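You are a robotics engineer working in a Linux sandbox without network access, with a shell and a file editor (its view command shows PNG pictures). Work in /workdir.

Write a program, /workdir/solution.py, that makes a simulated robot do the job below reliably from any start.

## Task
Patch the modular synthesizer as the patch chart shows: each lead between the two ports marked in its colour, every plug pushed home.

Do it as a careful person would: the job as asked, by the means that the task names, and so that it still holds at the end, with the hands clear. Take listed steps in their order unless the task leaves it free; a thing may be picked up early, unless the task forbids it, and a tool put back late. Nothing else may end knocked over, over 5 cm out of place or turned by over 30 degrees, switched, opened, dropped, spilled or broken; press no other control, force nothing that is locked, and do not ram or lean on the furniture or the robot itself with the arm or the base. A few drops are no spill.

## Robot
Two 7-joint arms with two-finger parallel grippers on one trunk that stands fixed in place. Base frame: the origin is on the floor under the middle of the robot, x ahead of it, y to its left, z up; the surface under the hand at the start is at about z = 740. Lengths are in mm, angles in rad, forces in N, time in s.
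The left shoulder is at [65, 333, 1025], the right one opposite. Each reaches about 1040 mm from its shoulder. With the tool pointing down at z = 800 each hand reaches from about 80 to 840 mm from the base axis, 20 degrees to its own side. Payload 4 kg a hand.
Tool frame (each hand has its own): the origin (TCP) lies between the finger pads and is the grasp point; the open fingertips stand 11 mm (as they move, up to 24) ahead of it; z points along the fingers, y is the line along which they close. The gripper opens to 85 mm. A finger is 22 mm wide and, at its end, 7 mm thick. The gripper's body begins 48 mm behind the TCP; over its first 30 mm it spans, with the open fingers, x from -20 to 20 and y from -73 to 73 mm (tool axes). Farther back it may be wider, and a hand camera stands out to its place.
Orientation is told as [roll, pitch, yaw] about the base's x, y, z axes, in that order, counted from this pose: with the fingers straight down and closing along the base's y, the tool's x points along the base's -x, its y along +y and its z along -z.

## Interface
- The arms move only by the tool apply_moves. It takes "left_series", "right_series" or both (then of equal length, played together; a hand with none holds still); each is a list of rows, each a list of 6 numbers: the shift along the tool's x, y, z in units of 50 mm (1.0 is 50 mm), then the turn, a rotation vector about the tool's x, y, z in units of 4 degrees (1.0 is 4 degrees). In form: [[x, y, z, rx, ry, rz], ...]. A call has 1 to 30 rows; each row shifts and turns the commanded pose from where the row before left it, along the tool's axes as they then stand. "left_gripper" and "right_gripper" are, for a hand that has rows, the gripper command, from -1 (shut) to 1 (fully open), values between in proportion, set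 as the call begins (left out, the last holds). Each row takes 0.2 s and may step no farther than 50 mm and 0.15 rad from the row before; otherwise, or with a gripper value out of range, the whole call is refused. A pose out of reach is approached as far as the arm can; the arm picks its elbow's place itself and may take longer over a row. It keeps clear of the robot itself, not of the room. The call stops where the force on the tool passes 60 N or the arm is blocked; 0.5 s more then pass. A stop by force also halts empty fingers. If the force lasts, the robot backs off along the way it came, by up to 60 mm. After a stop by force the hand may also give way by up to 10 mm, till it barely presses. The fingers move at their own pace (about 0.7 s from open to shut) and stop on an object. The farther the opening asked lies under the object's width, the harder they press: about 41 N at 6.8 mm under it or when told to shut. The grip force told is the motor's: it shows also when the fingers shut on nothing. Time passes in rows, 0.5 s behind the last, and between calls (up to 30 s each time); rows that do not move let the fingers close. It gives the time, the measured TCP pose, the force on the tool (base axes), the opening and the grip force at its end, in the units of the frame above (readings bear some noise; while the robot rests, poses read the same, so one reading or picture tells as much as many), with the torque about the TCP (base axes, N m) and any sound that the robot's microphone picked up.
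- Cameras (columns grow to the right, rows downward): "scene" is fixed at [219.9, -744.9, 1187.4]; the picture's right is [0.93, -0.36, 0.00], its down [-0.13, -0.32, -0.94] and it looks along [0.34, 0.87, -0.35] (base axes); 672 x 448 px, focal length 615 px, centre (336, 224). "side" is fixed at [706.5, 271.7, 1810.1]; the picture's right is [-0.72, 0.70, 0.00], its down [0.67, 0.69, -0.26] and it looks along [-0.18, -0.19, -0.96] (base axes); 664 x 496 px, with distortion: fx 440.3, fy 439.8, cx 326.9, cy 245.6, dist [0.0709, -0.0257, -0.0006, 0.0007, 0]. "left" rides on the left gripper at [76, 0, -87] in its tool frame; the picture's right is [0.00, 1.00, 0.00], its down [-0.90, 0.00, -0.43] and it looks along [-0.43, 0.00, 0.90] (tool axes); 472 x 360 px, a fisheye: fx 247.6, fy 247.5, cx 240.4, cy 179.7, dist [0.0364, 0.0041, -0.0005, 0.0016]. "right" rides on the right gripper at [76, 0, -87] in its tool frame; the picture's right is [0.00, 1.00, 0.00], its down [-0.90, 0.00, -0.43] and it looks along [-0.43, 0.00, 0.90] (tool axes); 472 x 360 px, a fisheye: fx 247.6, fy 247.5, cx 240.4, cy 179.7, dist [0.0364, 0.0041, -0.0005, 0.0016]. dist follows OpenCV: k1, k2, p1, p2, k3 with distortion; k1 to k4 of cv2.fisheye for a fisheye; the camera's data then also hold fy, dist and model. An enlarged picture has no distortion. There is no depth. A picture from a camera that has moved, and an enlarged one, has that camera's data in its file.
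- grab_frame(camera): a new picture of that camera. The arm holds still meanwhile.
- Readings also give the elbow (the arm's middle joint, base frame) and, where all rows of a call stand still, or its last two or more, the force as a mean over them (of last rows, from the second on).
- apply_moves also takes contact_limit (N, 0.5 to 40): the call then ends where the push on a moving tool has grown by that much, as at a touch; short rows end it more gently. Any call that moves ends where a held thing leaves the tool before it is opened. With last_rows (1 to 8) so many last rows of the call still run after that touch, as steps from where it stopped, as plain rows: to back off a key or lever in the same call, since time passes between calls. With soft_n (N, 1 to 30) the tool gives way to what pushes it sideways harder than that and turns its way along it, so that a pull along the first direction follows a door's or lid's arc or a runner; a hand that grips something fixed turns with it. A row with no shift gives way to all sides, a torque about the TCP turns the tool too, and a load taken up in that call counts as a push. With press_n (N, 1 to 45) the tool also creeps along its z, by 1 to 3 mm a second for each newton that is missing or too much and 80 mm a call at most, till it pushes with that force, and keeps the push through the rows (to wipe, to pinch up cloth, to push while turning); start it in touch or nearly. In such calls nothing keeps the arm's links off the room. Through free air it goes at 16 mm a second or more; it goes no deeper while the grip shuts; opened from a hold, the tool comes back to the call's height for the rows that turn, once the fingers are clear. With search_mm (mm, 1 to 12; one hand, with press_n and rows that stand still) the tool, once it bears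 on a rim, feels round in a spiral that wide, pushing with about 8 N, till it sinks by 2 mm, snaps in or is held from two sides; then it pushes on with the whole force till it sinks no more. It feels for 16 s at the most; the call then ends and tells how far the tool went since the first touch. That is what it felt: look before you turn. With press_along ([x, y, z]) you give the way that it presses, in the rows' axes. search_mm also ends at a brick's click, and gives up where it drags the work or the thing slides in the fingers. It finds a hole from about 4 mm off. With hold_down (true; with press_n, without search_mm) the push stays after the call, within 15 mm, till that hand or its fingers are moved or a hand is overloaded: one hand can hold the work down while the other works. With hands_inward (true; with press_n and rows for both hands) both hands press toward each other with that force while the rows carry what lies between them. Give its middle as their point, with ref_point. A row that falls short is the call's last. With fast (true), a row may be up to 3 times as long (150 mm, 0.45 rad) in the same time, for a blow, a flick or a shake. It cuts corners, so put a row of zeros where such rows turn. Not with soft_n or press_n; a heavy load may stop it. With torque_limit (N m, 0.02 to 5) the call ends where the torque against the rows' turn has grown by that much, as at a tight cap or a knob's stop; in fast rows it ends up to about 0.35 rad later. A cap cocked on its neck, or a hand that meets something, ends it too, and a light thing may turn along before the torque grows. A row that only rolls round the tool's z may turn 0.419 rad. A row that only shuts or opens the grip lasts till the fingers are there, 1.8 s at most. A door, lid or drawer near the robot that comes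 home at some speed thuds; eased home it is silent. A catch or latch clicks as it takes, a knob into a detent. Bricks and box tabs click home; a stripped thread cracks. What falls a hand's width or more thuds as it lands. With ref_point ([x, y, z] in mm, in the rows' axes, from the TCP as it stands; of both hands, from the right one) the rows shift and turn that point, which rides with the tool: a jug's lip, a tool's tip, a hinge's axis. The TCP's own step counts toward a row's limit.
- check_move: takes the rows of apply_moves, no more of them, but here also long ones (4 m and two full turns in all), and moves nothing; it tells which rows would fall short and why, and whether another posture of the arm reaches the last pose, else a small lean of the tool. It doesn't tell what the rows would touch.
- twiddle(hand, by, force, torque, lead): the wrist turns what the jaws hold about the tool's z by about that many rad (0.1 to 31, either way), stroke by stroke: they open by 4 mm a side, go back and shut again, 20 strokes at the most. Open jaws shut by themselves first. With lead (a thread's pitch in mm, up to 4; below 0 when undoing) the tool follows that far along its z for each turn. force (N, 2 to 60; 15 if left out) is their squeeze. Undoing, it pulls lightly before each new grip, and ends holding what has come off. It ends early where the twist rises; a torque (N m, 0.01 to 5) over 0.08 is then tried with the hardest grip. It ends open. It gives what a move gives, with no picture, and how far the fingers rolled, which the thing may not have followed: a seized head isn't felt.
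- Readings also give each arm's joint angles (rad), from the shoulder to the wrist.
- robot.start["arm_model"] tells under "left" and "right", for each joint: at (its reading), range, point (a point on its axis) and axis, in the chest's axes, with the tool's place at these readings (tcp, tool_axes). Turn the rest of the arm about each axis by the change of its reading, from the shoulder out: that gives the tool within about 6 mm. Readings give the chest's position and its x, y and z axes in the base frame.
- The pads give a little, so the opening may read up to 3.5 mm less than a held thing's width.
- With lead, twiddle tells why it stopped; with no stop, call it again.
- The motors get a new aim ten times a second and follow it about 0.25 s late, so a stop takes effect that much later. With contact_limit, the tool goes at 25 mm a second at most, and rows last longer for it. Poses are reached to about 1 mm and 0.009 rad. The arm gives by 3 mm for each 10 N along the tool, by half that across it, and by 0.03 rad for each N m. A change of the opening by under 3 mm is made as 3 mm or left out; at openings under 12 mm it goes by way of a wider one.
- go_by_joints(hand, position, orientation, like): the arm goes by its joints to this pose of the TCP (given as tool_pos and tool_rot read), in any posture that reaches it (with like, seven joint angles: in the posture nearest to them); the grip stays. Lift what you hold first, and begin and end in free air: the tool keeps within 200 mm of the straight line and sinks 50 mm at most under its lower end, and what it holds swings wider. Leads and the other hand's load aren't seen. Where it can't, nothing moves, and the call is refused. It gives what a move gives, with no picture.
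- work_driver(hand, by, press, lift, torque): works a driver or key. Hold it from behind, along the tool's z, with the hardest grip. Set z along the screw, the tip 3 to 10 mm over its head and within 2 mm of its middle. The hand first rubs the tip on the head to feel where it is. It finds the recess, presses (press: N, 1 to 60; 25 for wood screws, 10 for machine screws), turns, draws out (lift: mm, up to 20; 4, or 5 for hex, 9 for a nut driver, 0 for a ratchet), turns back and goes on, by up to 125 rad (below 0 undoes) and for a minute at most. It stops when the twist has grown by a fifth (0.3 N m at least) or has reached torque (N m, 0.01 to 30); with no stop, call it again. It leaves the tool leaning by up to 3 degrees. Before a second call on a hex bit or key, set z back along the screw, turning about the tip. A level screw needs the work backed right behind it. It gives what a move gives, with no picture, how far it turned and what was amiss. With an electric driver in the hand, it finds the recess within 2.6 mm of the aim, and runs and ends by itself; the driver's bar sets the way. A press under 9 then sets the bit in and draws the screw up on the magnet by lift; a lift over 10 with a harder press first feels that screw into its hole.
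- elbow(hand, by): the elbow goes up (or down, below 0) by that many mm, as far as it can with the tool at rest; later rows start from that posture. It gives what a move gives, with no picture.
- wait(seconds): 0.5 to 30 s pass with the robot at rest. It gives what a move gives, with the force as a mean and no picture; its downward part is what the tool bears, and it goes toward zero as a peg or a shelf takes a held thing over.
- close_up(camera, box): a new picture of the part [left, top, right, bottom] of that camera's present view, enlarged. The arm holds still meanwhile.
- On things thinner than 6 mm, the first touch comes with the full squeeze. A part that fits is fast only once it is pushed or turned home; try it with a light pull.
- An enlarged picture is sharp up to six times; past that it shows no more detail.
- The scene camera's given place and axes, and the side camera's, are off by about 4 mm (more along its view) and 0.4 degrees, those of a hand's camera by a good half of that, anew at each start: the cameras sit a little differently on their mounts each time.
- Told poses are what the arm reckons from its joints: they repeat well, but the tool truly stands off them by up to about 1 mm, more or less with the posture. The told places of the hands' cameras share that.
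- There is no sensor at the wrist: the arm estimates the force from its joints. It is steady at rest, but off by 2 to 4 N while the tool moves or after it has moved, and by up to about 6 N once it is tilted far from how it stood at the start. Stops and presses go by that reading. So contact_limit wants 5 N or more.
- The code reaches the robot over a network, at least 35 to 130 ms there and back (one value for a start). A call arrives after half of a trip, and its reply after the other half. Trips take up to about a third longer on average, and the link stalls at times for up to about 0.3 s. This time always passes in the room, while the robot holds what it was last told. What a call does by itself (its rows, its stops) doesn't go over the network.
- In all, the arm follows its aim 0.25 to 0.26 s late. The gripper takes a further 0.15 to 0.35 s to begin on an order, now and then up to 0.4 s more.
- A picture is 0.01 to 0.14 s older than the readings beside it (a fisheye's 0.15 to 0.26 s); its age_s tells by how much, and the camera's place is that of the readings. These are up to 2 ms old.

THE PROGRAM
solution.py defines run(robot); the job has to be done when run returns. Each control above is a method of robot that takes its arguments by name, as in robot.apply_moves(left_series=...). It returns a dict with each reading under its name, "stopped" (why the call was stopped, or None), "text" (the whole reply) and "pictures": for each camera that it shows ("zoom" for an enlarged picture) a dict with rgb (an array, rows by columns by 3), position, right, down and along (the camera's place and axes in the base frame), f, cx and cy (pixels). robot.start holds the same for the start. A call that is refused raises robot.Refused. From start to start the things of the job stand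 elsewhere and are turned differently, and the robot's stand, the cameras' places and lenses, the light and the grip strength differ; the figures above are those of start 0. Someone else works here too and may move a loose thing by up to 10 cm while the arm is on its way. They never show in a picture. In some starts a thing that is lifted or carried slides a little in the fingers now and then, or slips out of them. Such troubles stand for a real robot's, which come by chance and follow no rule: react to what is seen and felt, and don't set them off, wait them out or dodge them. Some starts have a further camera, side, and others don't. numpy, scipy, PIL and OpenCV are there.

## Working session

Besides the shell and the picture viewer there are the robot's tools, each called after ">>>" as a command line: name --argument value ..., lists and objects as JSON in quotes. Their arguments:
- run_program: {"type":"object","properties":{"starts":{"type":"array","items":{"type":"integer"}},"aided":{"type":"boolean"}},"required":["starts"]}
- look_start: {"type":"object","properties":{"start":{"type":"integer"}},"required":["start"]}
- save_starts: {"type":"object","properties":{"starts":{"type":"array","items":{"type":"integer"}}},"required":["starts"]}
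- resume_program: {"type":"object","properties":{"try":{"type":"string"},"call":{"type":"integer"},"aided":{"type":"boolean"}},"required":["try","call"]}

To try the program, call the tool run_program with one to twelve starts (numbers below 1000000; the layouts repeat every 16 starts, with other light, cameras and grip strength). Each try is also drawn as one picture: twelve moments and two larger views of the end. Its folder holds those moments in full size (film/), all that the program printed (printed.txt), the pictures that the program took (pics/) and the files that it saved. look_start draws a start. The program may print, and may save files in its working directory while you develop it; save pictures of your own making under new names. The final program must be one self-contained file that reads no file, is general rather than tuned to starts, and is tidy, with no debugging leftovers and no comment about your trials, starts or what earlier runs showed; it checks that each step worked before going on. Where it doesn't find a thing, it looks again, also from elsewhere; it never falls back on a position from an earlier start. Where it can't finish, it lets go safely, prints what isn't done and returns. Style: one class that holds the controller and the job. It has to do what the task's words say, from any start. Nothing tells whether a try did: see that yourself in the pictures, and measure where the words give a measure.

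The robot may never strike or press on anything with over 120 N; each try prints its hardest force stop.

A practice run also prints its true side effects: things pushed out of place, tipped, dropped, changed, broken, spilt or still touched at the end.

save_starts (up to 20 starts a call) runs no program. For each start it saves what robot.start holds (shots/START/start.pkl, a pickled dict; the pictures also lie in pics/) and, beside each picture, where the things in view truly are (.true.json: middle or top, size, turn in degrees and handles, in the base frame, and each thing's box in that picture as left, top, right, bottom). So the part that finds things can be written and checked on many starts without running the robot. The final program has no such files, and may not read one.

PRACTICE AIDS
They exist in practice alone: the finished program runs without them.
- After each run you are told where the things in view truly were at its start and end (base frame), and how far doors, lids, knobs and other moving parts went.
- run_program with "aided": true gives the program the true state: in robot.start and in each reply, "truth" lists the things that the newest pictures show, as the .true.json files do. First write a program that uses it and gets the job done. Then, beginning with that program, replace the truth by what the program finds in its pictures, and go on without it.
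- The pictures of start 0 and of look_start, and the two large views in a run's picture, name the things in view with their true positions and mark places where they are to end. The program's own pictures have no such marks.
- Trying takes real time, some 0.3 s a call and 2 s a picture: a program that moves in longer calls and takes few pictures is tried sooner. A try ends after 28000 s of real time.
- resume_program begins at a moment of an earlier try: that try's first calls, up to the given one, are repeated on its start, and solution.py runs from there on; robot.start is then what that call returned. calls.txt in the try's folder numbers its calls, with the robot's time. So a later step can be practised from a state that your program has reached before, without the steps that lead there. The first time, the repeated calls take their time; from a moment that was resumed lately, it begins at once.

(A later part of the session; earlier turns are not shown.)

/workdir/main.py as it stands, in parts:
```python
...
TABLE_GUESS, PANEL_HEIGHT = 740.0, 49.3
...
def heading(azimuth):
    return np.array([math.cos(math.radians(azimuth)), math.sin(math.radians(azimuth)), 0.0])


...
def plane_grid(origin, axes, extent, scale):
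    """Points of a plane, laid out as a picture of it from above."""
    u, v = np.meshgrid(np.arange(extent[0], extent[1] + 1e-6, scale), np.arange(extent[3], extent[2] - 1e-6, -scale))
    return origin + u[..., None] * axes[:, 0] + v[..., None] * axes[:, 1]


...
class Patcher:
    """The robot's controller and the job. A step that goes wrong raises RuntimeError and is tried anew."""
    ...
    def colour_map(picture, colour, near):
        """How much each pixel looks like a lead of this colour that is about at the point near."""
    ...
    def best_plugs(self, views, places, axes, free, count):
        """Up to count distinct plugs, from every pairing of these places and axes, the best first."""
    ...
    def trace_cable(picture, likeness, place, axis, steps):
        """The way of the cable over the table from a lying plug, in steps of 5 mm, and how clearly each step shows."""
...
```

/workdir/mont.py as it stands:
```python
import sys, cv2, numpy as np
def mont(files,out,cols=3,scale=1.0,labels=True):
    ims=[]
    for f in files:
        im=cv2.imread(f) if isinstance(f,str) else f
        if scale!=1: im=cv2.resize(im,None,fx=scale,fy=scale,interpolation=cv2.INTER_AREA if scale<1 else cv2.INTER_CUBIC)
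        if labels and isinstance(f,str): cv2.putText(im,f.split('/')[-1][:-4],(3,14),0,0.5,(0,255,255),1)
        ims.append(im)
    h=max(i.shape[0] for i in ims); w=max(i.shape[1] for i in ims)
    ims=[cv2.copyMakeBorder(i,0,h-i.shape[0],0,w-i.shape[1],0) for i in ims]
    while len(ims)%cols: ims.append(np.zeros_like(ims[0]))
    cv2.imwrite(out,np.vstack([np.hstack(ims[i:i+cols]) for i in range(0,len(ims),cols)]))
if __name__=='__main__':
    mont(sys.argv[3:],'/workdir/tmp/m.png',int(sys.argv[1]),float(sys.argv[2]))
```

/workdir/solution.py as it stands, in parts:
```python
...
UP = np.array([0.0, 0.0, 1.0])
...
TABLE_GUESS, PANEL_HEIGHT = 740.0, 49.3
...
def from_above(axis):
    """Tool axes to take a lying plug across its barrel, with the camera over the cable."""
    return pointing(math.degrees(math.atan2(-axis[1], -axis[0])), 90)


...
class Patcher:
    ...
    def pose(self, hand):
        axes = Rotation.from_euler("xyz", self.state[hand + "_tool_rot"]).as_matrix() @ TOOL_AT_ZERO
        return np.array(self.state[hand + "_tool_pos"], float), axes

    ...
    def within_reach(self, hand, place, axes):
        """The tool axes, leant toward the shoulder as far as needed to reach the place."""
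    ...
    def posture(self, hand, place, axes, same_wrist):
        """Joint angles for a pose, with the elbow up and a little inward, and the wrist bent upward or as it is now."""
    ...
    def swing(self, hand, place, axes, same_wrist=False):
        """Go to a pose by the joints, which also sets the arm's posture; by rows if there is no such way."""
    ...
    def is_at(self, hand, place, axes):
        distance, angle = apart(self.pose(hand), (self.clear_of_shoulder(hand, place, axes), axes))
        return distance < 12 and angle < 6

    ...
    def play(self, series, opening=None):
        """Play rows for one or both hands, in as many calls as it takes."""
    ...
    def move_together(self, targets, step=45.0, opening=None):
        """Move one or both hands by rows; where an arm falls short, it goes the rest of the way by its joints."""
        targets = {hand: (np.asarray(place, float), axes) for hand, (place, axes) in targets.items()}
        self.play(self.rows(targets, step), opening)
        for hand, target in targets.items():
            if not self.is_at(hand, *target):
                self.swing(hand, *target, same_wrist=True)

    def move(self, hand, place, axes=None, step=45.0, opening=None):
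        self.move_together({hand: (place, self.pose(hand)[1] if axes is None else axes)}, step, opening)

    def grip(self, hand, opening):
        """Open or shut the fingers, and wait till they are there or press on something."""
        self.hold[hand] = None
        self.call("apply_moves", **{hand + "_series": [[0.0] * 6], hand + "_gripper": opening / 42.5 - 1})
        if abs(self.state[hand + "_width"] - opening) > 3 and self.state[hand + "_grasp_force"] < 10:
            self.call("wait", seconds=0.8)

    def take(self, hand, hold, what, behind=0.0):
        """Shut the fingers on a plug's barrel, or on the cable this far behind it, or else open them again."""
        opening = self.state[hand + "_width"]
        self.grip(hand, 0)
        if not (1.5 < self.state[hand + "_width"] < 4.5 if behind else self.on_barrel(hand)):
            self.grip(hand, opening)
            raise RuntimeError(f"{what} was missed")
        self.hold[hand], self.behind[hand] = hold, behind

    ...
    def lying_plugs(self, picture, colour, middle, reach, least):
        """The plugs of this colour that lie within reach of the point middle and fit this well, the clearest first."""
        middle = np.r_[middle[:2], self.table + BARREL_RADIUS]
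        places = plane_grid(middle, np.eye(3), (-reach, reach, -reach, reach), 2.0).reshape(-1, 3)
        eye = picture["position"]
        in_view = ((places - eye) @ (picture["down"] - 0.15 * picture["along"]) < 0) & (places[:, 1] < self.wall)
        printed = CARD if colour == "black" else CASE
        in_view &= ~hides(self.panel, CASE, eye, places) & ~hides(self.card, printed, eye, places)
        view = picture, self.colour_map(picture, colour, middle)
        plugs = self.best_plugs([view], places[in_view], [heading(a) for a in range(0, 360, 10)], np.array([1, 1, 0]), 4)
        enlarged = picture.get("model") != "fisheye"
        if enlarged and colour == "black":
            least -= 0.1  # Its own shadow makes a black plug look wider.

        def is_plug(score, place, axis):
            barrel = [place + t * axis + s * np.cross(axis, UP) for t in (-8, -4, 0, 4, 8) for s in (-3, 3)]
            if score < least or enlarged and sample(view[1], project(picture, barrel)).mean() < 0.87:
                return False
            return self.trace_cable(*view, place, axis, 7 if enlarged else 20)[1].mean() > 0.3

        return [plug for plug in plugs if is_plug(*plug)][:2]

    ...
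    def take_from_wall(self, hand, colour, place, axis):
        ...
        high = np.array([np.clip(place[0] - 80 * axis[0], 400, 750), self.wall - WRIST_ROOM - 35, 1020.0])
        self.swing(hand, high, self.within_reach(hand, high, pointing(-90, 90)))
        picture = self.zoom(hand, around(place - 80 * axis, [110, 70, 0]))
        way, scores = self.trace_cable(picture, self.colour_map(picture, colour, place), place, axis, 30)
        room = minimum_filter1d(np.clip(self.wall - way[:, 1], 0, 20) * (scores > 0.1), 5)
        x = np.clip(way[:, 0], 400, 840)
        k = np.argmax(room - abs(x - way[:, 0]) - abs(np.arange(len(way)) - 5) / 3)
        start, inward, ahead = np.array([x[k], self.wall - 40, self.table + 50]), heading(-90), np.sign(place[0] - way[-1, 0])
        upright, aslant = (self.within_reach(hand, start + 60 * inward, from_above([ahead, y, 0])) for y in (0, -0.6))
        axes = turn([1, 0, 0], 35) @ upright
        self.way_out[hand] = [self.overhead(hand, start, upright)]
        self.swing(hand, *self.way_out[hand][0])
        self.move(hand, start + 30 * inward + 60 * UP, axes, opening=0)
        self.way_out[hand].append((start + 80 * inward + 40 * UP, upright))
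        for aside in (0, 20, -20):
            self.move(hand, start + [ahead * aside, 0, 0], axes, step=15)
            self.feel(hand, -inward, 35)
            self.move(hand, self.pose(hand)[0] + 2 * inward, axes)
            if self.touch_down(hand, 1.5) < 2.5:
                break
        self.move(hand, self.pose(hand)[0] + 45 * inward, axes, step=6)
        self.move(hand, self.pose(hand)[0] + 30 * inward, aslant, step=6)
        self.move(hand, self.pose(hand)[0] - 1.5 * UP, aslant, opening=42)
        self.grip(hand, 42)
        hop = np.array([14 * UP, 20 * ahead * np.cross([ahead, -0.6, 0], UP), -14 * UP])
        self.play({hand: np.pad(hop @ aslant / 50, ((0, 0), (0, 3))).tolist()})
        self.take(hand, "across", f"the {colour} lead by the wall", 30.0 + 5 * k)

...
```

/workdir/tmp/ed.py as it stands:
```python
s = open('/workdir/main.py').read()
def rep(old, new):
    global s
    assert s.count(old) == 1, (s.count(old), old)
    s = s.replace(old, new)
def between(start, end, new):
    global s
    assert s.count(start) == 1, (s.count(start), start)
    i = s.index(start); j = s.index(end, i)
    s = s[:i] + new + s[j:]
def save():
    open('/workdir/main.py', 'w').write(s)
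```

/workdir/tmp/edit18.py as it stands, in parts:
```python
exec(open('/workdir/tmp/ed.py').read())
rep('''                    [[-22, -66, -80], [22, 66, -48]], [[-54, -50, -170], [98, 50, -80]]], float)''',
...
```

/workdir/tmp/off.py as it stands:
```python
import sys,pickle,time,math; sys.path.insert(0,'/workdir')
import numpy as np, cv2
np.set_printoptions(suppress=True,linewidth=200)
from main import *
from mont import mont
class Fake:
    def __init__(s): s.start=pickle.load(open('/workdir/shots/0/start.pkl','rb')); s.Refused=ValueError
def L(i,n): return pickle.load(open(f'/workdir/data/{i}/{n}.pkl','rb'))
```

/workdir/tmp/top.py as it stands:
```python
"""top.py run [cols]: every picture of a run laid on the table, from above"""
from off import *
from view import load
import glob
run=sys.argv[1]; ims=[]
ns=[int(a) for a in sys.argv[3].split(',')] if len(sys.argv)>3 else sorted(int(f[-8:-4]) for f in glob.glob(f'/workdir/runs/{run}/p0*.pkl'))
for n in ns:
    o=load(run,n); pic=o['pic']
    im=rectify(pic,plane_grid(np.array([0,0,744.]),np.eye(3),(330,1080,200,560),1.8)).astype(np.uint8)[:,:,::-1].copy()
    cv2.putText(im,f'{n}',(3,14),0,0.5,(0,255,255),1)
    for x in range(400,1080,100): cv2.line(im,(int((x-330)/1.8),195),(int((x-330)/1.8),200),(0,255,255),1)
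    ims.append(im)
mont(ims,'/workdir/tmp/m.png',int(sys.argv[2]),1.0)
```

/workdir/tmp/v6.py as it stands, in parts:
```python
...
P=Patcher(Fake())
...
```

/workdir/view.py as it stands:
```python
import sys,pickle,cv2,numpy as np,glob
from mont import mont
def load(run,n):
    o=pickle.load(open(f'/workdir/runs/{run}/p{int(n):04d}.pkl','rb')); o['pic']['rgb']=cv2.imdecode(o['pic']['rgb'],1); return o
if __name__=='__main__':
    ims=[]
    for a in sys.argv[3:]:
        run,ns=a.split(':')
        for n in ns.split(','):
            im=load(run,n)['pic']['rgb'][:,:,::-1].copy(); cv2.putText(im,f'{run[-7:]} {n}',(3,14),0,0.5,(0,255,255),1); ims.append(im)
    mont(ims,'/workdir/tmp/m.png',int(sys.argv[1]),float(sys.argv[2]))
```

```bash
cd /workdir; awk '/^528 /,/^546 /' runs/037_start4013/log.txt | cut -c1-230; echo; awk '/^478 /,/^496 /' runs/039_start6004/log.txt | cut -c1-230
```

```text
528 REFUSED go_by_joints it found no way there; nothing moved {'hand': 'right', 'position': [696.3278869195053, 47.17876027438423, 859.5195020588416], 'orientation': [-2.220446049250313e-16, 0.9424777960769379, -2.4925695386721634
529 t1052 go_by |r n0 [696.1  47.2 859.7] w8.9 F[1. 2. 1.] q[-0.2  1.3 -1.3  1.7  2.3  0.8 -1.4] el[ 460. -402. 1135.] 
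## azimuth 30
530 t1053 apply |r n4 [720.2  65.2 859.7] w8.9 F[1. 1. 1.] q[-0.1  1.3 -1.2  1.6  2.3  0.7 -1.3] el[ 464. -382. 1133.] 
531 close_up {'camera': 'right', 'box': [163, 156, 315, 304]}
## ahead orange -0.5
532 t1055 apply |r n3 [720.9  66.4 841. ] w8.9 F[1. 1. 2.] q[-0.1  1.3 -1.2  1.5  2.3  0.7 -1.3] el[ 466. -376. 1125.] 
533 t1059 apply |r n5 [719.7  66.5 818.1] w8.9 F[1. 2. 4.] q[-0.1  1.4 -1.2  1.6  2.4  0.7 -1.4] el[ 472. -382. 1094.] the right tool went since the first touch: [-1.5, -0.2, -13.5] / heard: snap / stopped in row 5 (right hand): i
534 t1060 wait 
535 t1062 apply |r n5 [719.4  66.3 817.9] w8.9 F[ 1.  3. 14.] q[-0.1  1.4 -1.2  1.6  2.5  0.7 -1.4] el[ 472. -384. 1090.] 
536 t1063 apply |r n5 [719.4  66.2 818. ] w8.9 F[ 2.  4. 11.] q[-0.1  1.4 -1.2  1.6  2.4  0.7 -1.4] el[ 472. -384. 1090.] 
## press 30 search True off [-0.8  0.9 -1.5]
537 t1065 apply |r n1 [719.4  66.2 817.8] w19.6 F[2. 2. 2.] q[-0.1  1.4 -1.2  1.6  2.4  0.7 -1.4] el[ 472. -384. 1090.] 
538 t1067 apply |r n4 [695.5  46.5 852.7] w19.6 F[1. 1. 1.] q[-0.2  1.3 -1.3  1.7  2.3  0.8 -1.4] el[ 460. -401. 1133.] 
539 t1081 go_by |r n0 [687.4  41.4 862.7] w19.6 F[-1.  2. -0.] q[ 0.7  0.8  0.3  1.7 -2.5  0.5  2.5] el[ 311. -141. 1304.] 
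540 t1082 go_by |r n0 [664.8  22.5 894.4] w19.6 F[1. 0. 0.] q[ 0.7  0.7  0.3  1.8 -2.5  0.5  2.5] el[ 286. -154. 1333.] 
541 close_up {'camera': 'right', 'box': [181, 118, 295, 236]}
## standing (4, 0) orange 0.62 -1.5 1.0
## STEP green {'left': None, 'right': None}
542 t1085 go_by |r n0 [589.5 -77.9 955.8] w19.6 F[-0.  2.  1.] q[ 0.4  0.5  0.4  2.1 -1.8  0.8  2.3] el[ 251. -254. 1392.] 
543 t1086 go_by |r n0 [ 557.3 -121.3  981.8] w19.6 F[1. 2. 2.] q[ 0.3  0.4  0.5  2.1 -1.6  1.   2.3] el[ 232. -277. 1405.] 
544 t1100 go_by |r n0 [ 450.  -265.8 1070.1] w19.6 F[-0.  0. -1.] q[ 1.   0.3  1.3  1.6  2.7 -1.4 -1.4] el[ 144. -224. 1423.] 
545 t1109 go_by |r n0 [ 661.8 -105.6 1029.7] w19.6 F[-0.  1. -2.] q[ 0.5  0.9  0.6  0.6  2.7 -1.7  1.4] el[ 348. -178. 1291.] 
546 close_up {'camera': 'right', 'box': [141, 19, 351, 205]}

478 t962 go_by |l n0 [ 449.6  316.3 1069.9] w20.0 F[1. 0. 1.] q[ 0.8  0.3  1.2  1.6  2.7 -1.5 -1.3] el[ 159.  237. 1423.] 
479 t964 go_by |r n0 [ 632.5 -173.3 1019.5] w19.6 F[-1. -2.  1.] q[ 0.5  0.8  0.6  0.9  2.7 -1.6 -1.6] el[ 319. -189. 1325.] 
480 grab_frame {'camera': 'right'}
## lying green 290 0.75 [682.8 -94.  745.2] no truth;
481 close_up {'camera': 'right', 'box': [212, 4, 338, 128]}
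## lying green 60 0.93 [683.  -95.  745.2] no truth;
482 t979 go_by |r n0 [ 682.6  -94.7 1029.6] w19.6 F[ 0. -1. -1.] q[ 0.4  0.9  0.3  0.6  2.9 -1.6  3. ] el[ 355. -200. 1295.] MARGIN j7 0.01 
483 close_up {'camera': 'right', 'box': [141, 24, 358, 238]}
## lying green 100 0.85 [683.5 -94.1 745.2] no truth;
## grasp c43.2 behind 0.0 [683.5 -94.1] lean[  8. -18.]
484 t981 apply |r n7 [ 679.9 -110.8  957.9] w19.6 F[-0. -2. -2.] q[ 0.2  0.8 -0.1  0.9  3.1 -1.3  3.1] el[ 358. -259. 1313.] MARGIN j7 -0.01 
485 t998 go_by |r n0 [ 674.8 -134.1  859.6] w19.6 F[ 0. -1. -1.] q[ 0.4  0.9  0.6  1.2  2.3 -1.2 -2.6] el[ 367. -194. 1279.] 
486 close_up {'camera': 'right', 'box': [163, 64, 338, 246]}
## lying green 20 0.90 [681.7 -95.7 745.2] no truth;
## grasp c48.0 behind 0.0 [681.7 -95.7] lean[  8. -18.]
487 t1000 apply |r n4 [ 680.  -102.5  814.9] w19.6 F[-0.  0. -1.] q[ 0.5  1.   0.6  1.2  2.2 -1.1 -2.6] el[ 380. -176. 1250.] 
488 t1002 apply |r n9 [ 680.3 -102.1  779.2] w19.6 F[ 2. -1.  0.] q[ 0.5  1.   0.6  1.2  2.2 -1.1 -2.6] el[ 391. -173. 1232.] 
489 t1005 apply |r n17 [ 680.  -102.5  768.4] w19.6 F[ 0. -2.  1.] q[ 0.5  1.1  0.5  1.2  2.2 -1.  -2.6] el[ 394. -172. 1226.] stopped in row 12 (right hand): the force on the tool changed by as much as was asked; the commanded po
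490 t1007 apply |r n9 [ 680.  -102.9  768.4] w19.6 F[-1. -1.  1.] q[ 0.5  1.1  0.5  1.2  2.2 -1.  -2.6] el[ 394. -172. 1226.] stopped in row 5 (right hand): the force on the tool changed by as much as was asked; the commanded pose
491 t1008 apply |r n2 [ 680.3 -102.3  768.5] w19.6 F[-0. -1.  0.] q[ 0.5  1.1  0.5  1.2  2.2 -1.  -2.6] el[ 394. -171. 1226.] 
## touch -1.6
492 t1009 apply |r n1 [ 681.4 -103.   771.7] w0.0 F[-1. -2.  4.] q[ 0.5  1.1  0.6  1.2  2.2 -1.  -2.6] el[ 393. -172. 1228.] 
493 t1011 apply |r n1 [ 681.3 -103.1  771.8] w20.0 F[-0. -1.  0.] q[ 0.5  1.1  0.6  1.2  2.2 -1.  -2.6] el[ 393. -171. 1227.] 
## TROUBLE the green lead on the table was missed
## STEP green {'left': None, 'right': None}
494 t1012 apply |r n4 [ 679.1 -102.4  822.5] w20.0 F[ 0. -1. -1.] q[ 0.5  1.   0.6  1.2  2.2 -1.1 -2.6] el[ 377. -174. 1253.] 
495 t1015 apply |r n12 [ 682.8 -100.7 1029.5] w20.0 F[ 1. -2. -0.] q[ 0.6  0.9  0.9  0.6  2.4 -1.7 -3.1] el[ 346. -149. 1274.] MARGIN j7 -0.01 
496 t1021 go_by |r n0 [ 449.6 -265.1 1070. ] w20.0 F[-0. -1. -1.] q[ 1.   0.3  1.3  1.6  2.7 -1.4 -1.4] el[ 143. -224. 1424.] 
```

```bash
cd /workdir; cat > tmp/low.py <<'E'
import re,glob,sys,numpy as np
for d in sorted(sum((glob.glob(f'/workdir/runs/{p}_*') for p in sys.argv[1:]),[])):
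    last={}
    try: L=open(d+'/log.txt').read().split('\n')
    except Exception: continue
    for l in L:
        for h,pos,q in re.findall(r'\|(\w) n\d+ \[(.*?)\] .*? q\[(.*?)\]',l):
            pos=np.array(pos.split(),float); q=np.array(q.split(),float)
            if h in last and 'go_by' in l:
                dq=abs(q-last[h][1]).max()
                if min(pos[2],last[h][0][2])<845: print(d[-13:],l[:110],'dq',round(dq,1),last[h][0])
            last[h]=(pos,q)
E
python3 tmp/low.py 035 036 037 038 039 041 | cut -c1-200 | head -40
```

```text
035_start4006 544 t1014 go_by |l n0 [471.4 140.1 810.6] w8.7 F[ 1. -0. -0.] q[ 0.9  0.7  0.7  1.8  2.5 -0.8 -1.4] el[ 245.   dq 0.4 [471.7  40.1 950.9]
037_start4006 125 t273 go_by |l n0 [471.5 140.  810.9] w8.7 F[ 2. -1. -1.] q[ 0.9  0.7  0.7  1.8  2.5 -0.8 -1.4] el[ 244.  1 dq 0.4 [471.4  40.7 950.8]
038_start5009 282 t502 go_by |r n0 [669.2  69.7 836.2] w19.5 F[-1.  2. -1.] q[ 1.   1.   0.2  1.5 -1.5 -0.5  0.8] el[ 262.   dq 0.1 [666.   70.4 824.1]
039_start6006 418 t828 go_by |r n0 [ 470.5 -140.1  809.1] w8.9 F[ 0. -0.  0.] q[ 0.9  0.7  0.7  1.8  2.5 -0.8 -1.4] el[ 245. dq 0.4 [470.7 -40.3 948.6]
039_start6014 622 t1149 go_by |r n0 [669.6 -40.7 835. ] w19.8 F[-2. -3. -2.] q[ 0.2  1.1  0.2  1.2  1.9 -1.2 -0.9] el[ 427.  dq 0.0 [670.1 -44.4 823.3]
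041_start6022 21 t1083 go_by |l n0 [735.6 404.2 764.2] w0.0 F[-1.  0.  3.] q[ 0.1  1.2  0.5  0.8  2.6 -1.2  2.9] el[ 452.  3 dq 6.0 [735.7 409.7 765. ]
041_start6022 28 t1108 go_by |l n0 [736.1 376.8 830.6] w42.1 F[ 1. -2.  0.] q[ 0.1  1.1  0.6  0.7  2.6 -1.4 -2.9] el[ 440.   dq 6.0 [740.4 377.2 808.1]
```

```bash
cd /workdir; cat > tmp/edit19.py <<'E'
exec(open('/workdir/tmp/ed.py').read())
rep('''        """Move one or both hands by rows; where an arm falls short, it goes the rest of the way by its joints."""''',
'''        """Move one or both hands by rows; where an arm falls short, it goes the rest of the way by its joints,
        unless it would have to swing round close to the table."""''')
rep('''            if not self.is_at(hand, *target):
                self.swing(hand, *target, same_wrist=True)
''','''            if not self.is_at(hand, *target):
                change = abs(self.posture(hand, *target, True) - self.state[hand + "_joint angles"]).max()
                if change > 1.5 and self.pose(hand)[0][2] < TABLE_GUESS + 105:
                    raise RuntimeError(f"the {hand} arm fell short")
                self.swing(hand, *target, same_wrist=True)
''')
rep('''        upright, aslant = (self.within_reach(hand, start + 60 * inward, from_above([ahead, y, 0])) for y in (0, -0.6))
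''','''        upright = self.within_reach(hand, start + 60 * inward, from_above([ahead, 0, 0]))
''')
rep('''        self.move(hand, self.pose(hand)[0] + 30 * inward, aslant, step=6)
        self.move(hand, self.pose(hand)[0] - 1.5 * UP, aslant, opening=42)
        self.grip(hand, 42)
        hop = np.array([14 * UP, 20 * ahead * np.cross([ahead, -0.6, 0], UP), -14 * UP])
        self.play({hand: np.pad(hop @ aslant / 50, ((0, 0), (0, 3))).tolist()})
''','''        self.move(hand, self.pose(hand)[0] + 20 * inward, upright, step=6)
        self.move(hand, self.pose(hand)[0] - 1.5 * UP, upright, opening=42)
        self.grip(hand, 42)
        hop = np.array([14 * UP, 28 * inward, -14 * UP])
        self.play({hand: np.pad(hop @ upright / 50, ((0, 0), (0, 3))).tolist()})
''')
rep('''(1.5 < self.state[hand + "_width"] < 4.5 if behind''','''(1.5 < self.state[hand + "_width"] < 6.0 if behind''')
save()
E
python3 tmp/edit19.py; python3 mkres.py 039_start6022 548 "['black']" && python3 -m py_compile solution.py && echo ok
```

```text
ok
```

>>> resume_program --try "039_start6022" --call 548

```text
start 6022: the program ran to its end; ended at 1253 s after 125 calls; force stops 0; side effects: none; picture: runs/042_start6022/film.png
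truly, at the start (base frame, mm): red lead middle [518.0, 298.0, 742.0]; red plug middle [501.0, 204.0, 744.0], turned 38.0 degrees; red plug middle [541.0, 205.0, 744.0], turned 146.0 degrees; yellow lead middle [555.0, -198.0, 742.0]; yellow plug middle [561.0, -102.0, 744.0], turned 142.0 degrees; yellow plug middle [600.0, -113.0, 744.0], turned 16.0 degrees; blue lead middle [646.0, 425.0, 742.0]; blue plug middle [614.0, 334.0, 744.0], turned 29.0 degrees; blue plug middle [654.0, 329.0, 744.0], turned 137.0 degrees; green lead middle [527.0, -108.0, 742.0]; green plug middle [520.0, -12.0, 744.0], turned 154.0 degrees; green plug middle [560.0, -17.0, 744.0], turned 27.0 degrees; orange lead middle [755.0, 304.0, 742.0]; orange plug middle [776.0, 226.0, 744.0], turned 25.0 degrees; orange plug middle [816.0, 229.0, 744.0], turned 159.0 degrees; purple lead middle [814.0, -223.0, 742.0]
truly, at the end (base frame, mm): red lead middle [716.0, 203.0, 876.0]; red plug middle [681.0, 224.0, 801.0], turned -154.0 degrees; red plug middle [682.0, 176.0, 801.0], turned 166.0 degrees; yellow lead middle [688.0, 181.0, 884.0]; yellow plug middle [648.0, 224.0, 801.0], turned -18.0 degrees; yellow plug middle [683.0, 128.0, 801.0], turned 42.0 degrees; blue lead middle [691.0, 135.0, 883.0]; blue plug middle [649.0, 176.0, 801.0], turned -141.0 degrees; blue plug middle [684.0, 80.0, 801.0], turned 170.0 degrees; green lead middle [684.0, 80.0, 876.0]; green plug middle [652.0, 32.0, 800.0], turned -21.0 degrees; green plug middle [650.0, 128.0, 801.0], turned 6.0 degrees; orange lead middle [633.0, 73.0, 848.0]; orange plug middle [685.0, 32.0, 801.0], turned -102.0 degrees; orange plug middle [618.0, 79.0, 801.0], turned -148.0 degrees; purple lead middle [692.0,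 40.0, 832.0]
Trouble: the black lead by the wall was missed.
seated 14 sim 1252.5 real 237
```

```bash
cd /workdir; awk '/^17 /,/^60 /' runs/042_start6022/log.txt | cut -c1-150; cd tmp; python3 top.py 042_start6022 2 $(cd ../runs/042_start6022; ls p00[2-4]*.pkl | sed 's/p0*//; s/.pkl//' | head -6 | paste -sd,)
```

```text
17 t1059 apply |l n10 [654.7 480.3 762.9] w0.0 F[-0. -2.  0.] q[ 0.5  1.3  1.1  1.3  2.6 -0.9  0.3] el[ 416.  134. 1133.] stopped in row 4 (left hand)
18 t1060 apply |l n2 [654.4 480.  763.8] w0.0 F[-0. -2. -2.] q[ 0.5  1.3  1.1  1.3  2.6 -0.9  0.3] el[ 415.  131. 1132.] 
## touch -1.6
19 t1063 apply |l n11 [654.5 434.6 764.2] w0.0 F[0. 1. 1.] q[ 0.6  1.3  1.1  1.3  2.6 -1.   0.2] el[ 401.  107. 1130.] 
20 t1065 apply |l n7 [654.5 414.2 764.4] w0.0 F[ 2. -0. -0.] q[ 0.2  1.1  0.8  1.3  2.4 -1.1  0.6] el[ 425.  256. 1220.] 
21 t1066 apply |l n2 [653.9 415.2 762.7] w42.1 F[ 0. -1.  4.] q[ 0.2  1.1  0.8  1.3  2.4 -1.1  0.6] el[ 426.  257. 1219.] 
22 t1067 apply |l n1 [654.  414.9 762.7] w42.1 F[-0. -1.  3.] q[ 0.2  1.1  0.8  1.3  2.4 -1.1  0.6] el[ 426.  257. 1219.] 
23 t1068 apply |l n4 [654.4 386.1 762.5] w42.1 F[ 0. -1.  1.] q[ 0.3  1.1  0.8  1.3  2.4 -1.1  0.6] el[ 421.  238. 1221.] 
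24 t1070 apply |l n1 [654.7 387.2 764.2] w0.0 F[-1.  1.  5.] q[ 0.3  1.1  0.8  1.3  2.4 -1.1  0.6] el[ 421.  238. 1222.] 
25 t1071 apply |l n1 [654.1 386.3 762.6] w42.1 F[ 1. -2.  1.] q[ 0.3  1.1  0.8  1.3  2.4 -1.1  0.6] el[ 421.  238. 1221.] 
## TROUBLE the black lead by the wall was missed
## STEP black {'left': None, 'right': None}
26 t1073 apply |l n5 [654.9 378.3 831.1] w42.1 F[ 2. -2. -1.] q[ 0.3  1.   0.8  1.2  2.4 -1.2  0.5] el[ 399.  235. 1255.] 
27 t1076 apply |l n12 [ 654.6  373.  1029.9] w42.1 F[ 1. -3.  0.] q[ 0.2  0.8  0.9  0.9  2.5 -1.7  0.4] el[ 362.  262. 1310.] 
28 t1081 go_by |l n0 [ 450.4  318.4 1069.5] w42.1 F[ 1. -2.  0.] q[ 0.8  0.3  1.3  1.6  2.7 -1.5 -1.3] el[ 161.  237. 1423.] 
29 t1083 go_by |l n0 [ 629.8  368.3 1020.3] w42.1 F[ 2. -2.  1.] q[ 0.2  0.7  0.7  1.   2.7 -1.5 -1.2] el[ 330.  273. 1342.] 
30 grab_frame {'camera': 'left'}
## wall 499.25615313581943 395.0 card [917.   78.5 883.2]
## lying black 290 0.74 [693.3 434.2 745.4] no truth;
31 close_up {'camera': 'left', 'box': [139, 105, 257, 211]}
## lying black 60 0.62 [691.1 433.1 745.4] no truth;
32 t1097 go_by |l n0 [ 690.8  374.7 1029.9] w42.1 F[-1. -1. -1.] q[ 0.1  0.9  0.5  0.6  2.7 -1.7  3. ] el[ 385.  313. 1292.] MARGIN j7 0.06 
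33 close_up {'camera': 'left', 'box': [96, 0, 335, 218]}
## lying black 100 0.74 [690.9 433.4 745.4] no truth;
## grasp c2.3 behind 0.0 [690.9 433.4] lean[16. -8.]
34 t1099 apply |l n7 [664.3 406.2 861.8] w18.1 F[0. 0. 1.] q[ 0.3  0.8  0.6  1.5  2.9 -0.8  3.1] el[ 347.  246. 1321.] MARGIN j7 -0.00 
35 close_up {'camera': 'left', 'box': [150, 59, 339, 249]}
## lying black 20 0.56 [696.1 434.7 745.4] no truth;
## grasp c9.8 behind 0.0 [696.1 434.7] lean[16. -8.]
36 t1101 apply |l n5 [691.8 429.6 815.5] w18.1 F[ 2. -5. -0.] q[ 0.2  0.9  0.5  1.4  2.8 -0.7  3.1] el[ 385.  263. 1284.] MARGIN j7 -0.02 
37 t1103 apply |l n9 [691.6 431.1 779.3] w18.1 F[ 0. -2.  1.] q[ 0.2  1.   0.5  1.4  2.8 -0.6  3.1] el[ 398.  265. 1266.] MARGIN j7 -0.03 
38 t1106 apply |l n17 [691.8 430.1 768.5] w18.1 F[ 0. -3.  2.] q[ 0.2  1.   0.5  1.4  2.8 -0.6  3.1] el[ 403.  265. 1260.] MARGIN j7 -0.03 stopped in 
39 t1108 apply |l n9 [692.2 429.5 768.4] w18.1 F[ 1. -3.  2.] q[ 0.2  1.   0.5  1.4  2.8 -0.6  3.1] el[ 403.  265. 1260.] MARGIN j7 -0.02 stopped in r
40 t1109 apply |l n2 [691.8 430.5 768.5] w18.1 F[ 0. -2.  0.] q[ 0.2  1.   0.5  1.4  2.8 -0.6  3.1] el[ 402.  262. 1260.] MARGIN j7 -0.01 
## touch -0.5
41 t1110 apply |l n1 [691.8 430.5 768.4] w9.2 F[-0. -2.  0.] q[ 0.2  1.   0.5  1.4  2.8 -0.6  3.1] el[ 402.  262. 1260.] MARGIN j7 -0.01 
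42 t1112 apply |l n8 [692.5 430.  826.3] w8.9 F[ 1. -1. -1.] q[ 0.2  0.9  0.5  1.4  2.8 -0.7  3.1] el[ 381.  263. 1289.] MARGIN j7 -0.01 
43 t1116 apply |l n16 [ 684.1  376.2 1164.4] w8.9 F[ 1. -2. -1.] q[ 0.1  0.7  0.5  0.6  2.8 -1.7  3. ] el[ 318.  319. 1357.] MARGIN j7 0.03 
44 t1119 go_by |l n0 [ 420.2  319.5 1164.7] w8.9 F[ 1. -3.  2.] q[ 1.1  0.2  1.3  1.4  2.9 -1.7  3.1] el[ 115.  255. 1435.] MARGIN j7 0.00 
## STEP black {'left': 'across', 'right': None}
45 t1134 go_by |l n0 [ 400.4   84.9 1165.2] w9.2 F[ 1. -2.  2.] q[ 1.3  0.3  1.   1.2  2.8 -1.8 -1.9] el[ 111.  192. 1419.] 
46 t1137 go_by |r n0 [ 400.  -145.5  935. ] w19.7 F[-2. -2.  2.] q[ 0.1  0.5  0.3  2.2  2.  -1.3 -0.5] el[ 267. -322. 1391.] 
47 t1139 apply |r n4 [ 355.  -102.2  869.4] w39.7 F[-1. -2.  2.] q[ 0.1  0.6  0.3  2.4  1.7 -1.1 -0.1] el[ 314. -308. 1359.] 
48 close_up {'camera': 'right', 'box': [234, 20, 404, 163]}
49 t1140 apply |r n4 [ 445.  -103.2  870.2] w39.7 F[-4. -1.  2.] q[ 0.1  0.7  0.3  2.1  1.8 -1.2 -0.4] el[ 335. -301. 1342.] 
50 close_up {'camera': 'right', 'box': [78, 20, 247, 163]}
## dangling [390.5  13.9 846.9] lean [-3.1  0.5] 0.88 no truth
51 t1142 go_by |r n0 [392.9 -31.2 887.3] w39.7 F[-2. -2.  2.] q[ 0.3  0.6  0.3  2.2  1.7 -1.1 -0.4] el[ 299. -255. 1363.] 
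52 close_up {'camera': 'right', 'box': [184, 141, 290, 239]}
53 t1144 apply |r n6 [390.7   0.8 863.3] w39.7 F[-2. -2.  3.] q[ 0.4  0.7  0.2  2.2  1.5 -1.1 -0.4] el[ 316. -234. 1344.] 
54 t1145 apply |r n1 [390.9   0.7 863.3] w8.9 F[-2. -2.  3.] q[ 0.4  0.7  0.2  2.2  1.6 -1.1 -0.4] el[ 317. -234. 1344.] 
55 t1146 go_by |r n0 [400.6 -55.2 904.8] w8.9 F[-2. -2.  2.] q[ 0.3  0.6  0.3  2.2  1.7 -1.1 -0.4] el[ 285. -274. 1376.] 
## STEP black {'left': 'across', 'right': 'upright'}
56 t1148 apply |l n8 [ 399.9  125.4 1015. ] w8.9 F[ 0. -2.  2.] q[ 0.7  0.2  0.8  2.   2.2 -1.3 -1. ] el[ 148.  269. 1432.] |r n8 [ 399.2  -57.  1005.
57 t1151 apply |l n9 [400.7  28.  880.9] w8.9 F[-2.  1.  3.] q[ 0.4  0.8  0.5  2.2  1.5 -1.4 -0.2] el[ 333.  205. 1319.] |r n9 [ 399.7  -58.5 1074.6] 
58 t1152 apply |l n1 [400.7  28.  880.9] w40.0 F[-2.  1.  3.] q[ 0.4  0.8  0.5  2.2  1.5 -1.4 -0.2] el[ 333.  205. 1319.] 
59 t1154 apply |l n6 [400.1 105.  889.5] w40.0 F[1. 1. 1.] q[ 0.4  0.7  0.7  2.2  1.8 -1.4 -0.3] el[ 313.  234. 1347.] 
60 t1156 wait 
```

View /workdir/tmp/m.png

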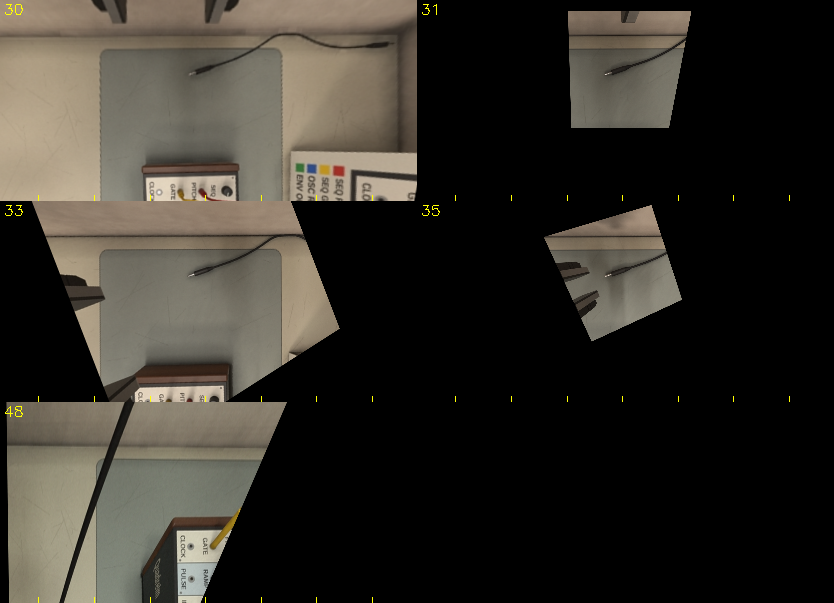

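```bash
cd /workdir; awk '/^1 /,/^12 /' runs/042_start6022/log.txt | cut -c1-150; cat tmp/off.py | head -40; cat view.py | head -30
```

```text
1 t1023 go_by |l n0 [ 449.8  318.2 1070.3] w19.7 F[ 1. -1.  1.] q[ 0.8  0.3  1.3  1.6  2.7 -1.5 -1.3] el[ 160.  237. 1423.] 
2 t1026 go_by |l n0 [ 629.4  368.9 1019.3] w19.7 F[ 0. -3.  0.] q[ 0.2  0.7  0.7  1.   2.7 -1.5 -1.2] el[ 330.  273. 1343.] 
3 grab_frame {'camera': 'left'}
## wall 498.25615313581943 394.0 card [917.   78.5 883.2]
## lying black 290 0.62 [682.1 477.6 745.4] no truth;
4 close_up {'camera': 'left', 'box': [149, 133, 264, 231]}
## lying black 60 0.58 [681.6 477.5 745.4] no truth;
5 t1032 go_by |l n0 [ 681.7  373.1 1030. ] w19.7 F[-1. -4.  1.] q[ 0.1  0.9  0.7  0.7  2.7 -1.7 -2.9] el[ 380.  297. 1296.] 
6 close_up {'camera': 'left', 'box': [76, 15, 275, 207]}
## lying black 100 0.65 [681.9 477.7 745.4] no truth; 0.50 [700.8 476.4 745.4] no truth;
## grasp c130.5 NO behind 0.0 [700.8 476.4] lean[16. 19.]
7 t1038 go_by |l n0 [ 622.1  368.3 1020.6] w19.7 F[ 1. -1. -2.] q[ 0.2  0.7  0.7  1.1  2.7 -1.5 -1.2] el[ 322.  273. 1349.] 
8 close_up {'camera': 'left', 'box': [165, 147, 316, 231]}
9 t1043 go_by |l n0 [ 654.6  373.8 1029.8] w19.7 F[ 1. -2.  0.] q[ 0.2  0.8  0.6  0.8  2.7 -1.6  0.3] el[ 351.  291. 1326.] 
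10 t1045 apply |l n7 [654.2 427.9 851.3] w0.0 F[ 3. -0.  1.] q[ 0.6  1.2  1.2  1.3  2.7 -1.1  0.3] el[ 383.  111. 1183.] 
11 t1047 apply |l n7 [654.5 459.4 790.5] w0.0 F[-1. -1.  0.] q[ 0.6  1.3  1.1  1.3  2.6 -1.   0.3] el[ 405.  123. 1149.] 
12 t1051 apply |l n23 [654.9 481.5 790.2] w0.0 F[-0. -2.  0.] q[ 0.5  1.3  1.1  1.3  2.6 -1.   0.3] el[ 412.  137. 1151.] stopped in row 20 (left hand
import sys,pickle,time,math; sys.path.insert(0,'/workdir')
import numpy as np, cv2
np.set_printoptions(suppress=True,linewidth=200)
from main import *
from mont import mont
class Fake:
    def __init__(s): s.start=pickle.load(open('/workdir/shots/0/start.pkl','rb')); s.Refused=ValueError
def L(i,n): return pickle.load(open(f'/workdir/data/{i}/{n}.pkl','rb'))
import sys,pickle,cv2,numpy as np,glob
from mont import mont
def load(run,n):
    o=pickle.load(open(f'/workdir/runs/{run}/p{int(n):04d}.pkl','rb')); o['pic']['rgb']=cv2.imdecode(o['pic']['rgb'],1); return o
if __name__=='__main__':
    ims=[]
    for a in sys.argv[3:]:
        run,ns=a.split(':')
        for n in ns.split(','):
            im=load(run,n)['pic']['rgb'][:,:,::-1].copy(); cv2.putText(im,f'{run[-7:]} {n}',(3,14),0,0.5,(0,255,255),1); ims.append(im)
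    mont(ims,'/workdir/tmp/m.png',int(sys.argv[1]),float(sys.argv[2]))
```

```bash
cd /workdir; cat > tmp/gh.py <<'E'
import sys; sys.path.insert(0,'/workdir/tmp')
from off import *
from view import load
np.set_printoptions(precision=2)
for run,n,mid,reach in (('041_start6022',4,[684,477],60),('041_start6022',6,[684,477],100),('042_start6022',4,[684,477],60),('042_start6022',6,[684,477],100),('042_start6022',31,[691,433],60),('042_start6022',33,[691,433],100),('042_start6022',35,[691,433],20),('041_start6022',38,[700,428],20)):
    o=load(run,n); P=Patcher(Fake()); P.panel=o['panel']; P.table=P.panel[0][2]-PANEL_HEIGHT; P.wall=497
    pic=o['pic']; middle=np.r_[mid,P.table+4.5]
    places=plane_grid(middle,np.eye(3),(-reach,reach,-reach,reach),2.0).reshape(-1,3); places=places[places[:,1]<497]
    view=pic,P.colour_map(pic,'black',middle)
    for s,p,a in P.best_plugs([view],places,[heading(a) for a in range(0,360,10)],np.array([1,1,0]),4):
        print(run,n,round(s,2),p[:2].round(),a[:2],P.trace_cable(*view,p,a,7)[1], P.trace_cable(*view,p,a,7)[1].mean().round(2))
E
python3 tmp/gh.py
```

```text
041_start6022 4 0.58 [695. 477.] [-1.    0.08] [0.91 0.97 0.98 0.99 0.98 0.98 0.95] 0.96
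041_start6022 4 0.43 [730. 473.] [ 0.99 -0.12] [ 0.26 -0.    0.02  0.1   0.14  0.04  0.71] 0.18
041_start6022 6 0.6 [681. 478.] [-1.    0.05] [0.83 0.86 0.84 0.86 0.92 0.96 0.98] 0.89
041_start6022 6 0.55 [697. 477.] [-1.    0.07] [0.85 0.91 0.95 0.98 1.   0.99 0.96] 0.95
041_start6022 6 0.48 [769. 477.] [1.   0.07] [0.99 0.95 0.95 0.87 0.86 0.85 0.85] 0.9
041_start6022 6 0.42 [724. 477.] [-1.    0.04] [0.98 0.94 0.85 0.94 0.93 1.   1.  ] 0.95
042_start6022 4 0.6 [693. 477.] [-1.    0.07] [0.92 0.97 0.99 0.98 0.98 0.99 0.97] 0.97
042_start6022 4 0.47 [709. 475.] [ 0.98 -0.18] [-0.09  0.01  0.77  0.35  0.28  0.37  0.39] 0.3
042_start6022 4 0.44 [728. 474.] [ 0.99 -0.11] [ 0.27  0.07 -0.    0.05  0.07  0.07  0.72] 0.18
042_start6022 4 0.41 [744. 473.] [ 1.   -0.09] [ 0.83  0.72  0.71  0.23  0.1  -0.    0.08] 0.38
042_start6022 6 0.65 [682. 478.] [-1.    0.06] [0.84 0.86 0.84 0.85 0.93 0.96 0.99] 0.9
042_start6022 6 0.49 [701. 477.] [ 0.98 -0.18] [ 0.3  -0.02 -0.    0.06  0.73  0.44  0.77] 0.33
042_start6022 6 0.48 [771. 477.] [1.   0.07] [0.99 0.96 0.94 0.86 0.86 0.85 0.88] 0.91
042_start6022 6 0.4 [743. 474.] [ 1.   -0.07] [0.92 0.81 0.73 0.3  0.35 0.39 0.36] 0.55
042_start6022 31 0.61 [691. 433.] [-0.93 -0.36] [0.96 0.96 0.99 0.99 0.99 1.   1.  ] 0.98
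042_start6022 31 0.43 [709. 439.] [0.98 0.18] [ 0.58  0.32  0.34 -0.01  0.    0.    0.  ] 0.18
042_start6022 31 0.39 [741. 454.] [-0.96 -0.29] [0.98 0.86 0.79 1.   0.99 0.98 0.98] 0.94
042_start6022 33 0.74 [691. 433.] [-0.95 -0.32] [0.97 0.96 0.93 0.95 0.97 0.99 0.99] 0.97
042_start6022 33 0.47 [710. 441.] [0.89 0.46] [-0.08 -0.11  0.23  0.05  0.    0.    0.  ] 0.01
042_start6022 33 0.43 [769. 465.] [0.86 0.51] [0.97 0.98 0.95 0.94 0.96 0.97 0.86] 0.95
042_start6022 33 0.43 [783. 473.] [-0.9  -0.44] [0.98 0.89 0.35 0.73 1.   1.   0.99] 0.85
042_start6022 35 0.56 [696. 435.] [-0.94 -0.33] [0.93 0.95 0.99 0.99 0.99 1.   1.  ] 0.98
042_start6022 35 0.47 [683. 430.] [-0.97 -0.26] [0.7  0.91 0.94 0.95 0.97 0.98 0.99] 0.92
041_start6022 38 0.45 [692. 426.] [-0.98 -0.21] [0.71 0.91 0.97 0.99 0.99 1.   0.98] 0.93
041_start6022 38 0.42 [717. 433.] [0.92 0.39] [-0.07  0.19  0.05 -0.    0.    0.    0.  ] 0.02
```

```bash
cd /workdir; cat > tmp/edit20.py <<'E'
exec(open('/workdir/tmp/ed.py').read())
rep('''        if enlarged and colour == "black":
            least -= 0.1  # Its own shadow makes a black plug look wider.
''','''        # Its own shadow makes a black plug look wider: it may fit less well, but its cable has to show better.
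        least, least_cable = (least - 0.1, 0.5) if enlarged and colour == "black" else (least, 0.3)
''')
rep('''7 if enlarged else 20)[1].mean() > 0.3
''','''7 if enlarged else 20)[1].mean() > least_cable
''')
save()
E
python3 tmp/edit20.py; grep -n "TROUBLE\|STEP black" runs/039_start6012/log.txt | head; grep -B3 -A3 -m1 "STEP black" runs/039_start6012/log.txt | cut -c1-150;  python3 mkres.py 039_start6022 548 "['black']" && python3 -m py_compile solution.py && echo ok
```

```text
675:## STEP black {'left': None, 'right': None}
682:## TROUBLE the black lead is no longer where it was
683:## STEP black {'left': None, 'right': None}
712:## TROUBLE the black lead lay out of the fingers' reach
713:## STEP black {'left': None, 'right': None}
764:## TROUBLE the black lead lay out of the fingers' reach
765:## STEP black {'left': None, 'right': None}
783:## TROUBLE the black lead is no longer where it was
784:## STEP black {'left': None, 'right': None}
801:## TROUBLE the black lead is no longer where it was
516 t949 go_by |r n0 [540.9  46.8 894.3] w19.5 F[ 0.  1. -3.] q[ 1.2  0.7  0.3  2.  -1.2 -0.5  0.5] el[ 168.  -86. 1350.] 
517 close_up {'camera': 'right', 'box': [189, 125, 284, 228]}
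## standing (4, 1) green 0.59 0.5 0.92
## STEP black {'left': None, 'right': None}
518 t953 go_by |r n0 [525.3  -7.5 925.2] w19.5 F[ 2.  2. -2.] q[ 1.   0.5  0.4  2.3 -0.1 -0.5 -0.1] el[ 177. -164. 1393.] 
519 t957 go_by |r n0 [509.4 -62.7 955.7] w19.5 F[-0.  2. -5.] q[ 0.9  0.4  0.7  2.4  0.9 -0.8 -0.7] el[ 172. -197. 1408.] 
520 t959 go_by |r n0 [ 495.4 -109.5  982.4] w19.5 F[-2.  1. -5.] q[ 0.6  0.4  0.7  2.3  1.5 -1.  -0.8] el[ 191. -249. 1416.] 
ok
```

>>> resume_program --try "039_start6022" --call 548

```text
start 6022: the program ran to its end; ended at 1254 s after 135 calls; force stops 0; side effects: none; picture: runs/043_start6022/film.png
truly, at the start (base frame, mm): red lead middle [518.0, 298.0, 742.0]; red plug middle [501.0, 204.0, 744.0], turned 38.0 degrees; red plug middle [541.0, 205.0, 744.0], turned 146.0 degrees; yellow lead middle [555.0, -198.0, 742.0]; yellow plug middle [561.0, -102.0, 744.0], turned 142.0 degrees; yellow plug middle [600.0, -113.0, 744.0], turned 16.0 degrees; blue lead middle [646.0, 425.0, 742.0]; blue plug middle [614.0, 334.0, 744.0], turned 29.0 degrees; blue plug middle [654.0, 329.0, 744.0], turned 137.0 degrees; green lead middle [527.0, -108.0, 742.0]; green plug middle [520.0, -12.0, 744.0], turned 154.0 degrees; green plug middle [560.0, -17.0, 744.0], turned 27.0 degrees; orange lead middle [755.0, 304.0, 742.0]; orange plug middle [776.0, 226.0, 744.0], turned 25.0 degrees; orange plug middle [816.0, 229.0, 744.0], turned 159.0 degrees; purple lead middle [814.0, -223.0, 742.0]
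truly, at the end (base frame, mm): red lead middle [716.0, 203.0, 876.0]; red plug middle [681.0, 224.0, 801.0], turned -154.0 degrees; red plug middle [682.0, 176.0, 801.0], turned 166.0 degrees; yellow lead middle [688.0, 181.0, 884.0]; yellow plug middle [648.0, 224.0, 801.0], turned -18.0 degrees; yellow plug middle [683.0, 128.0, 801.0], turned 42.0 degrees; blue lead middle [690.0, 135.0, 883.0]; blue plug middle [649.0, 176.0, 801.0], turned -141.0 degrees; blue plug middle [684.0, 80.0, 801.0], turned 170.0 degrees; green lead middle [684.0, 80.0, 876.0]; green plug middle [652.0, 32.0, 800.0], turned -21.0 degrees; green plug middle [650.0, 128.0, 801.0], turned 6.0 degrees; orange lead middle [633.0, 73.0, 848.0]; orange plug middle [685.0, 32.0, 801.0], turned -102.0 degrees; orange plug middle [618.0, 79.0, 801.0], turned -148.0 degrees; purple lead middle [692.0, 41.0, 831.0]
Trouble: the black lead by the wall was missed.
seated 14 sim 1253.8 real 246
```

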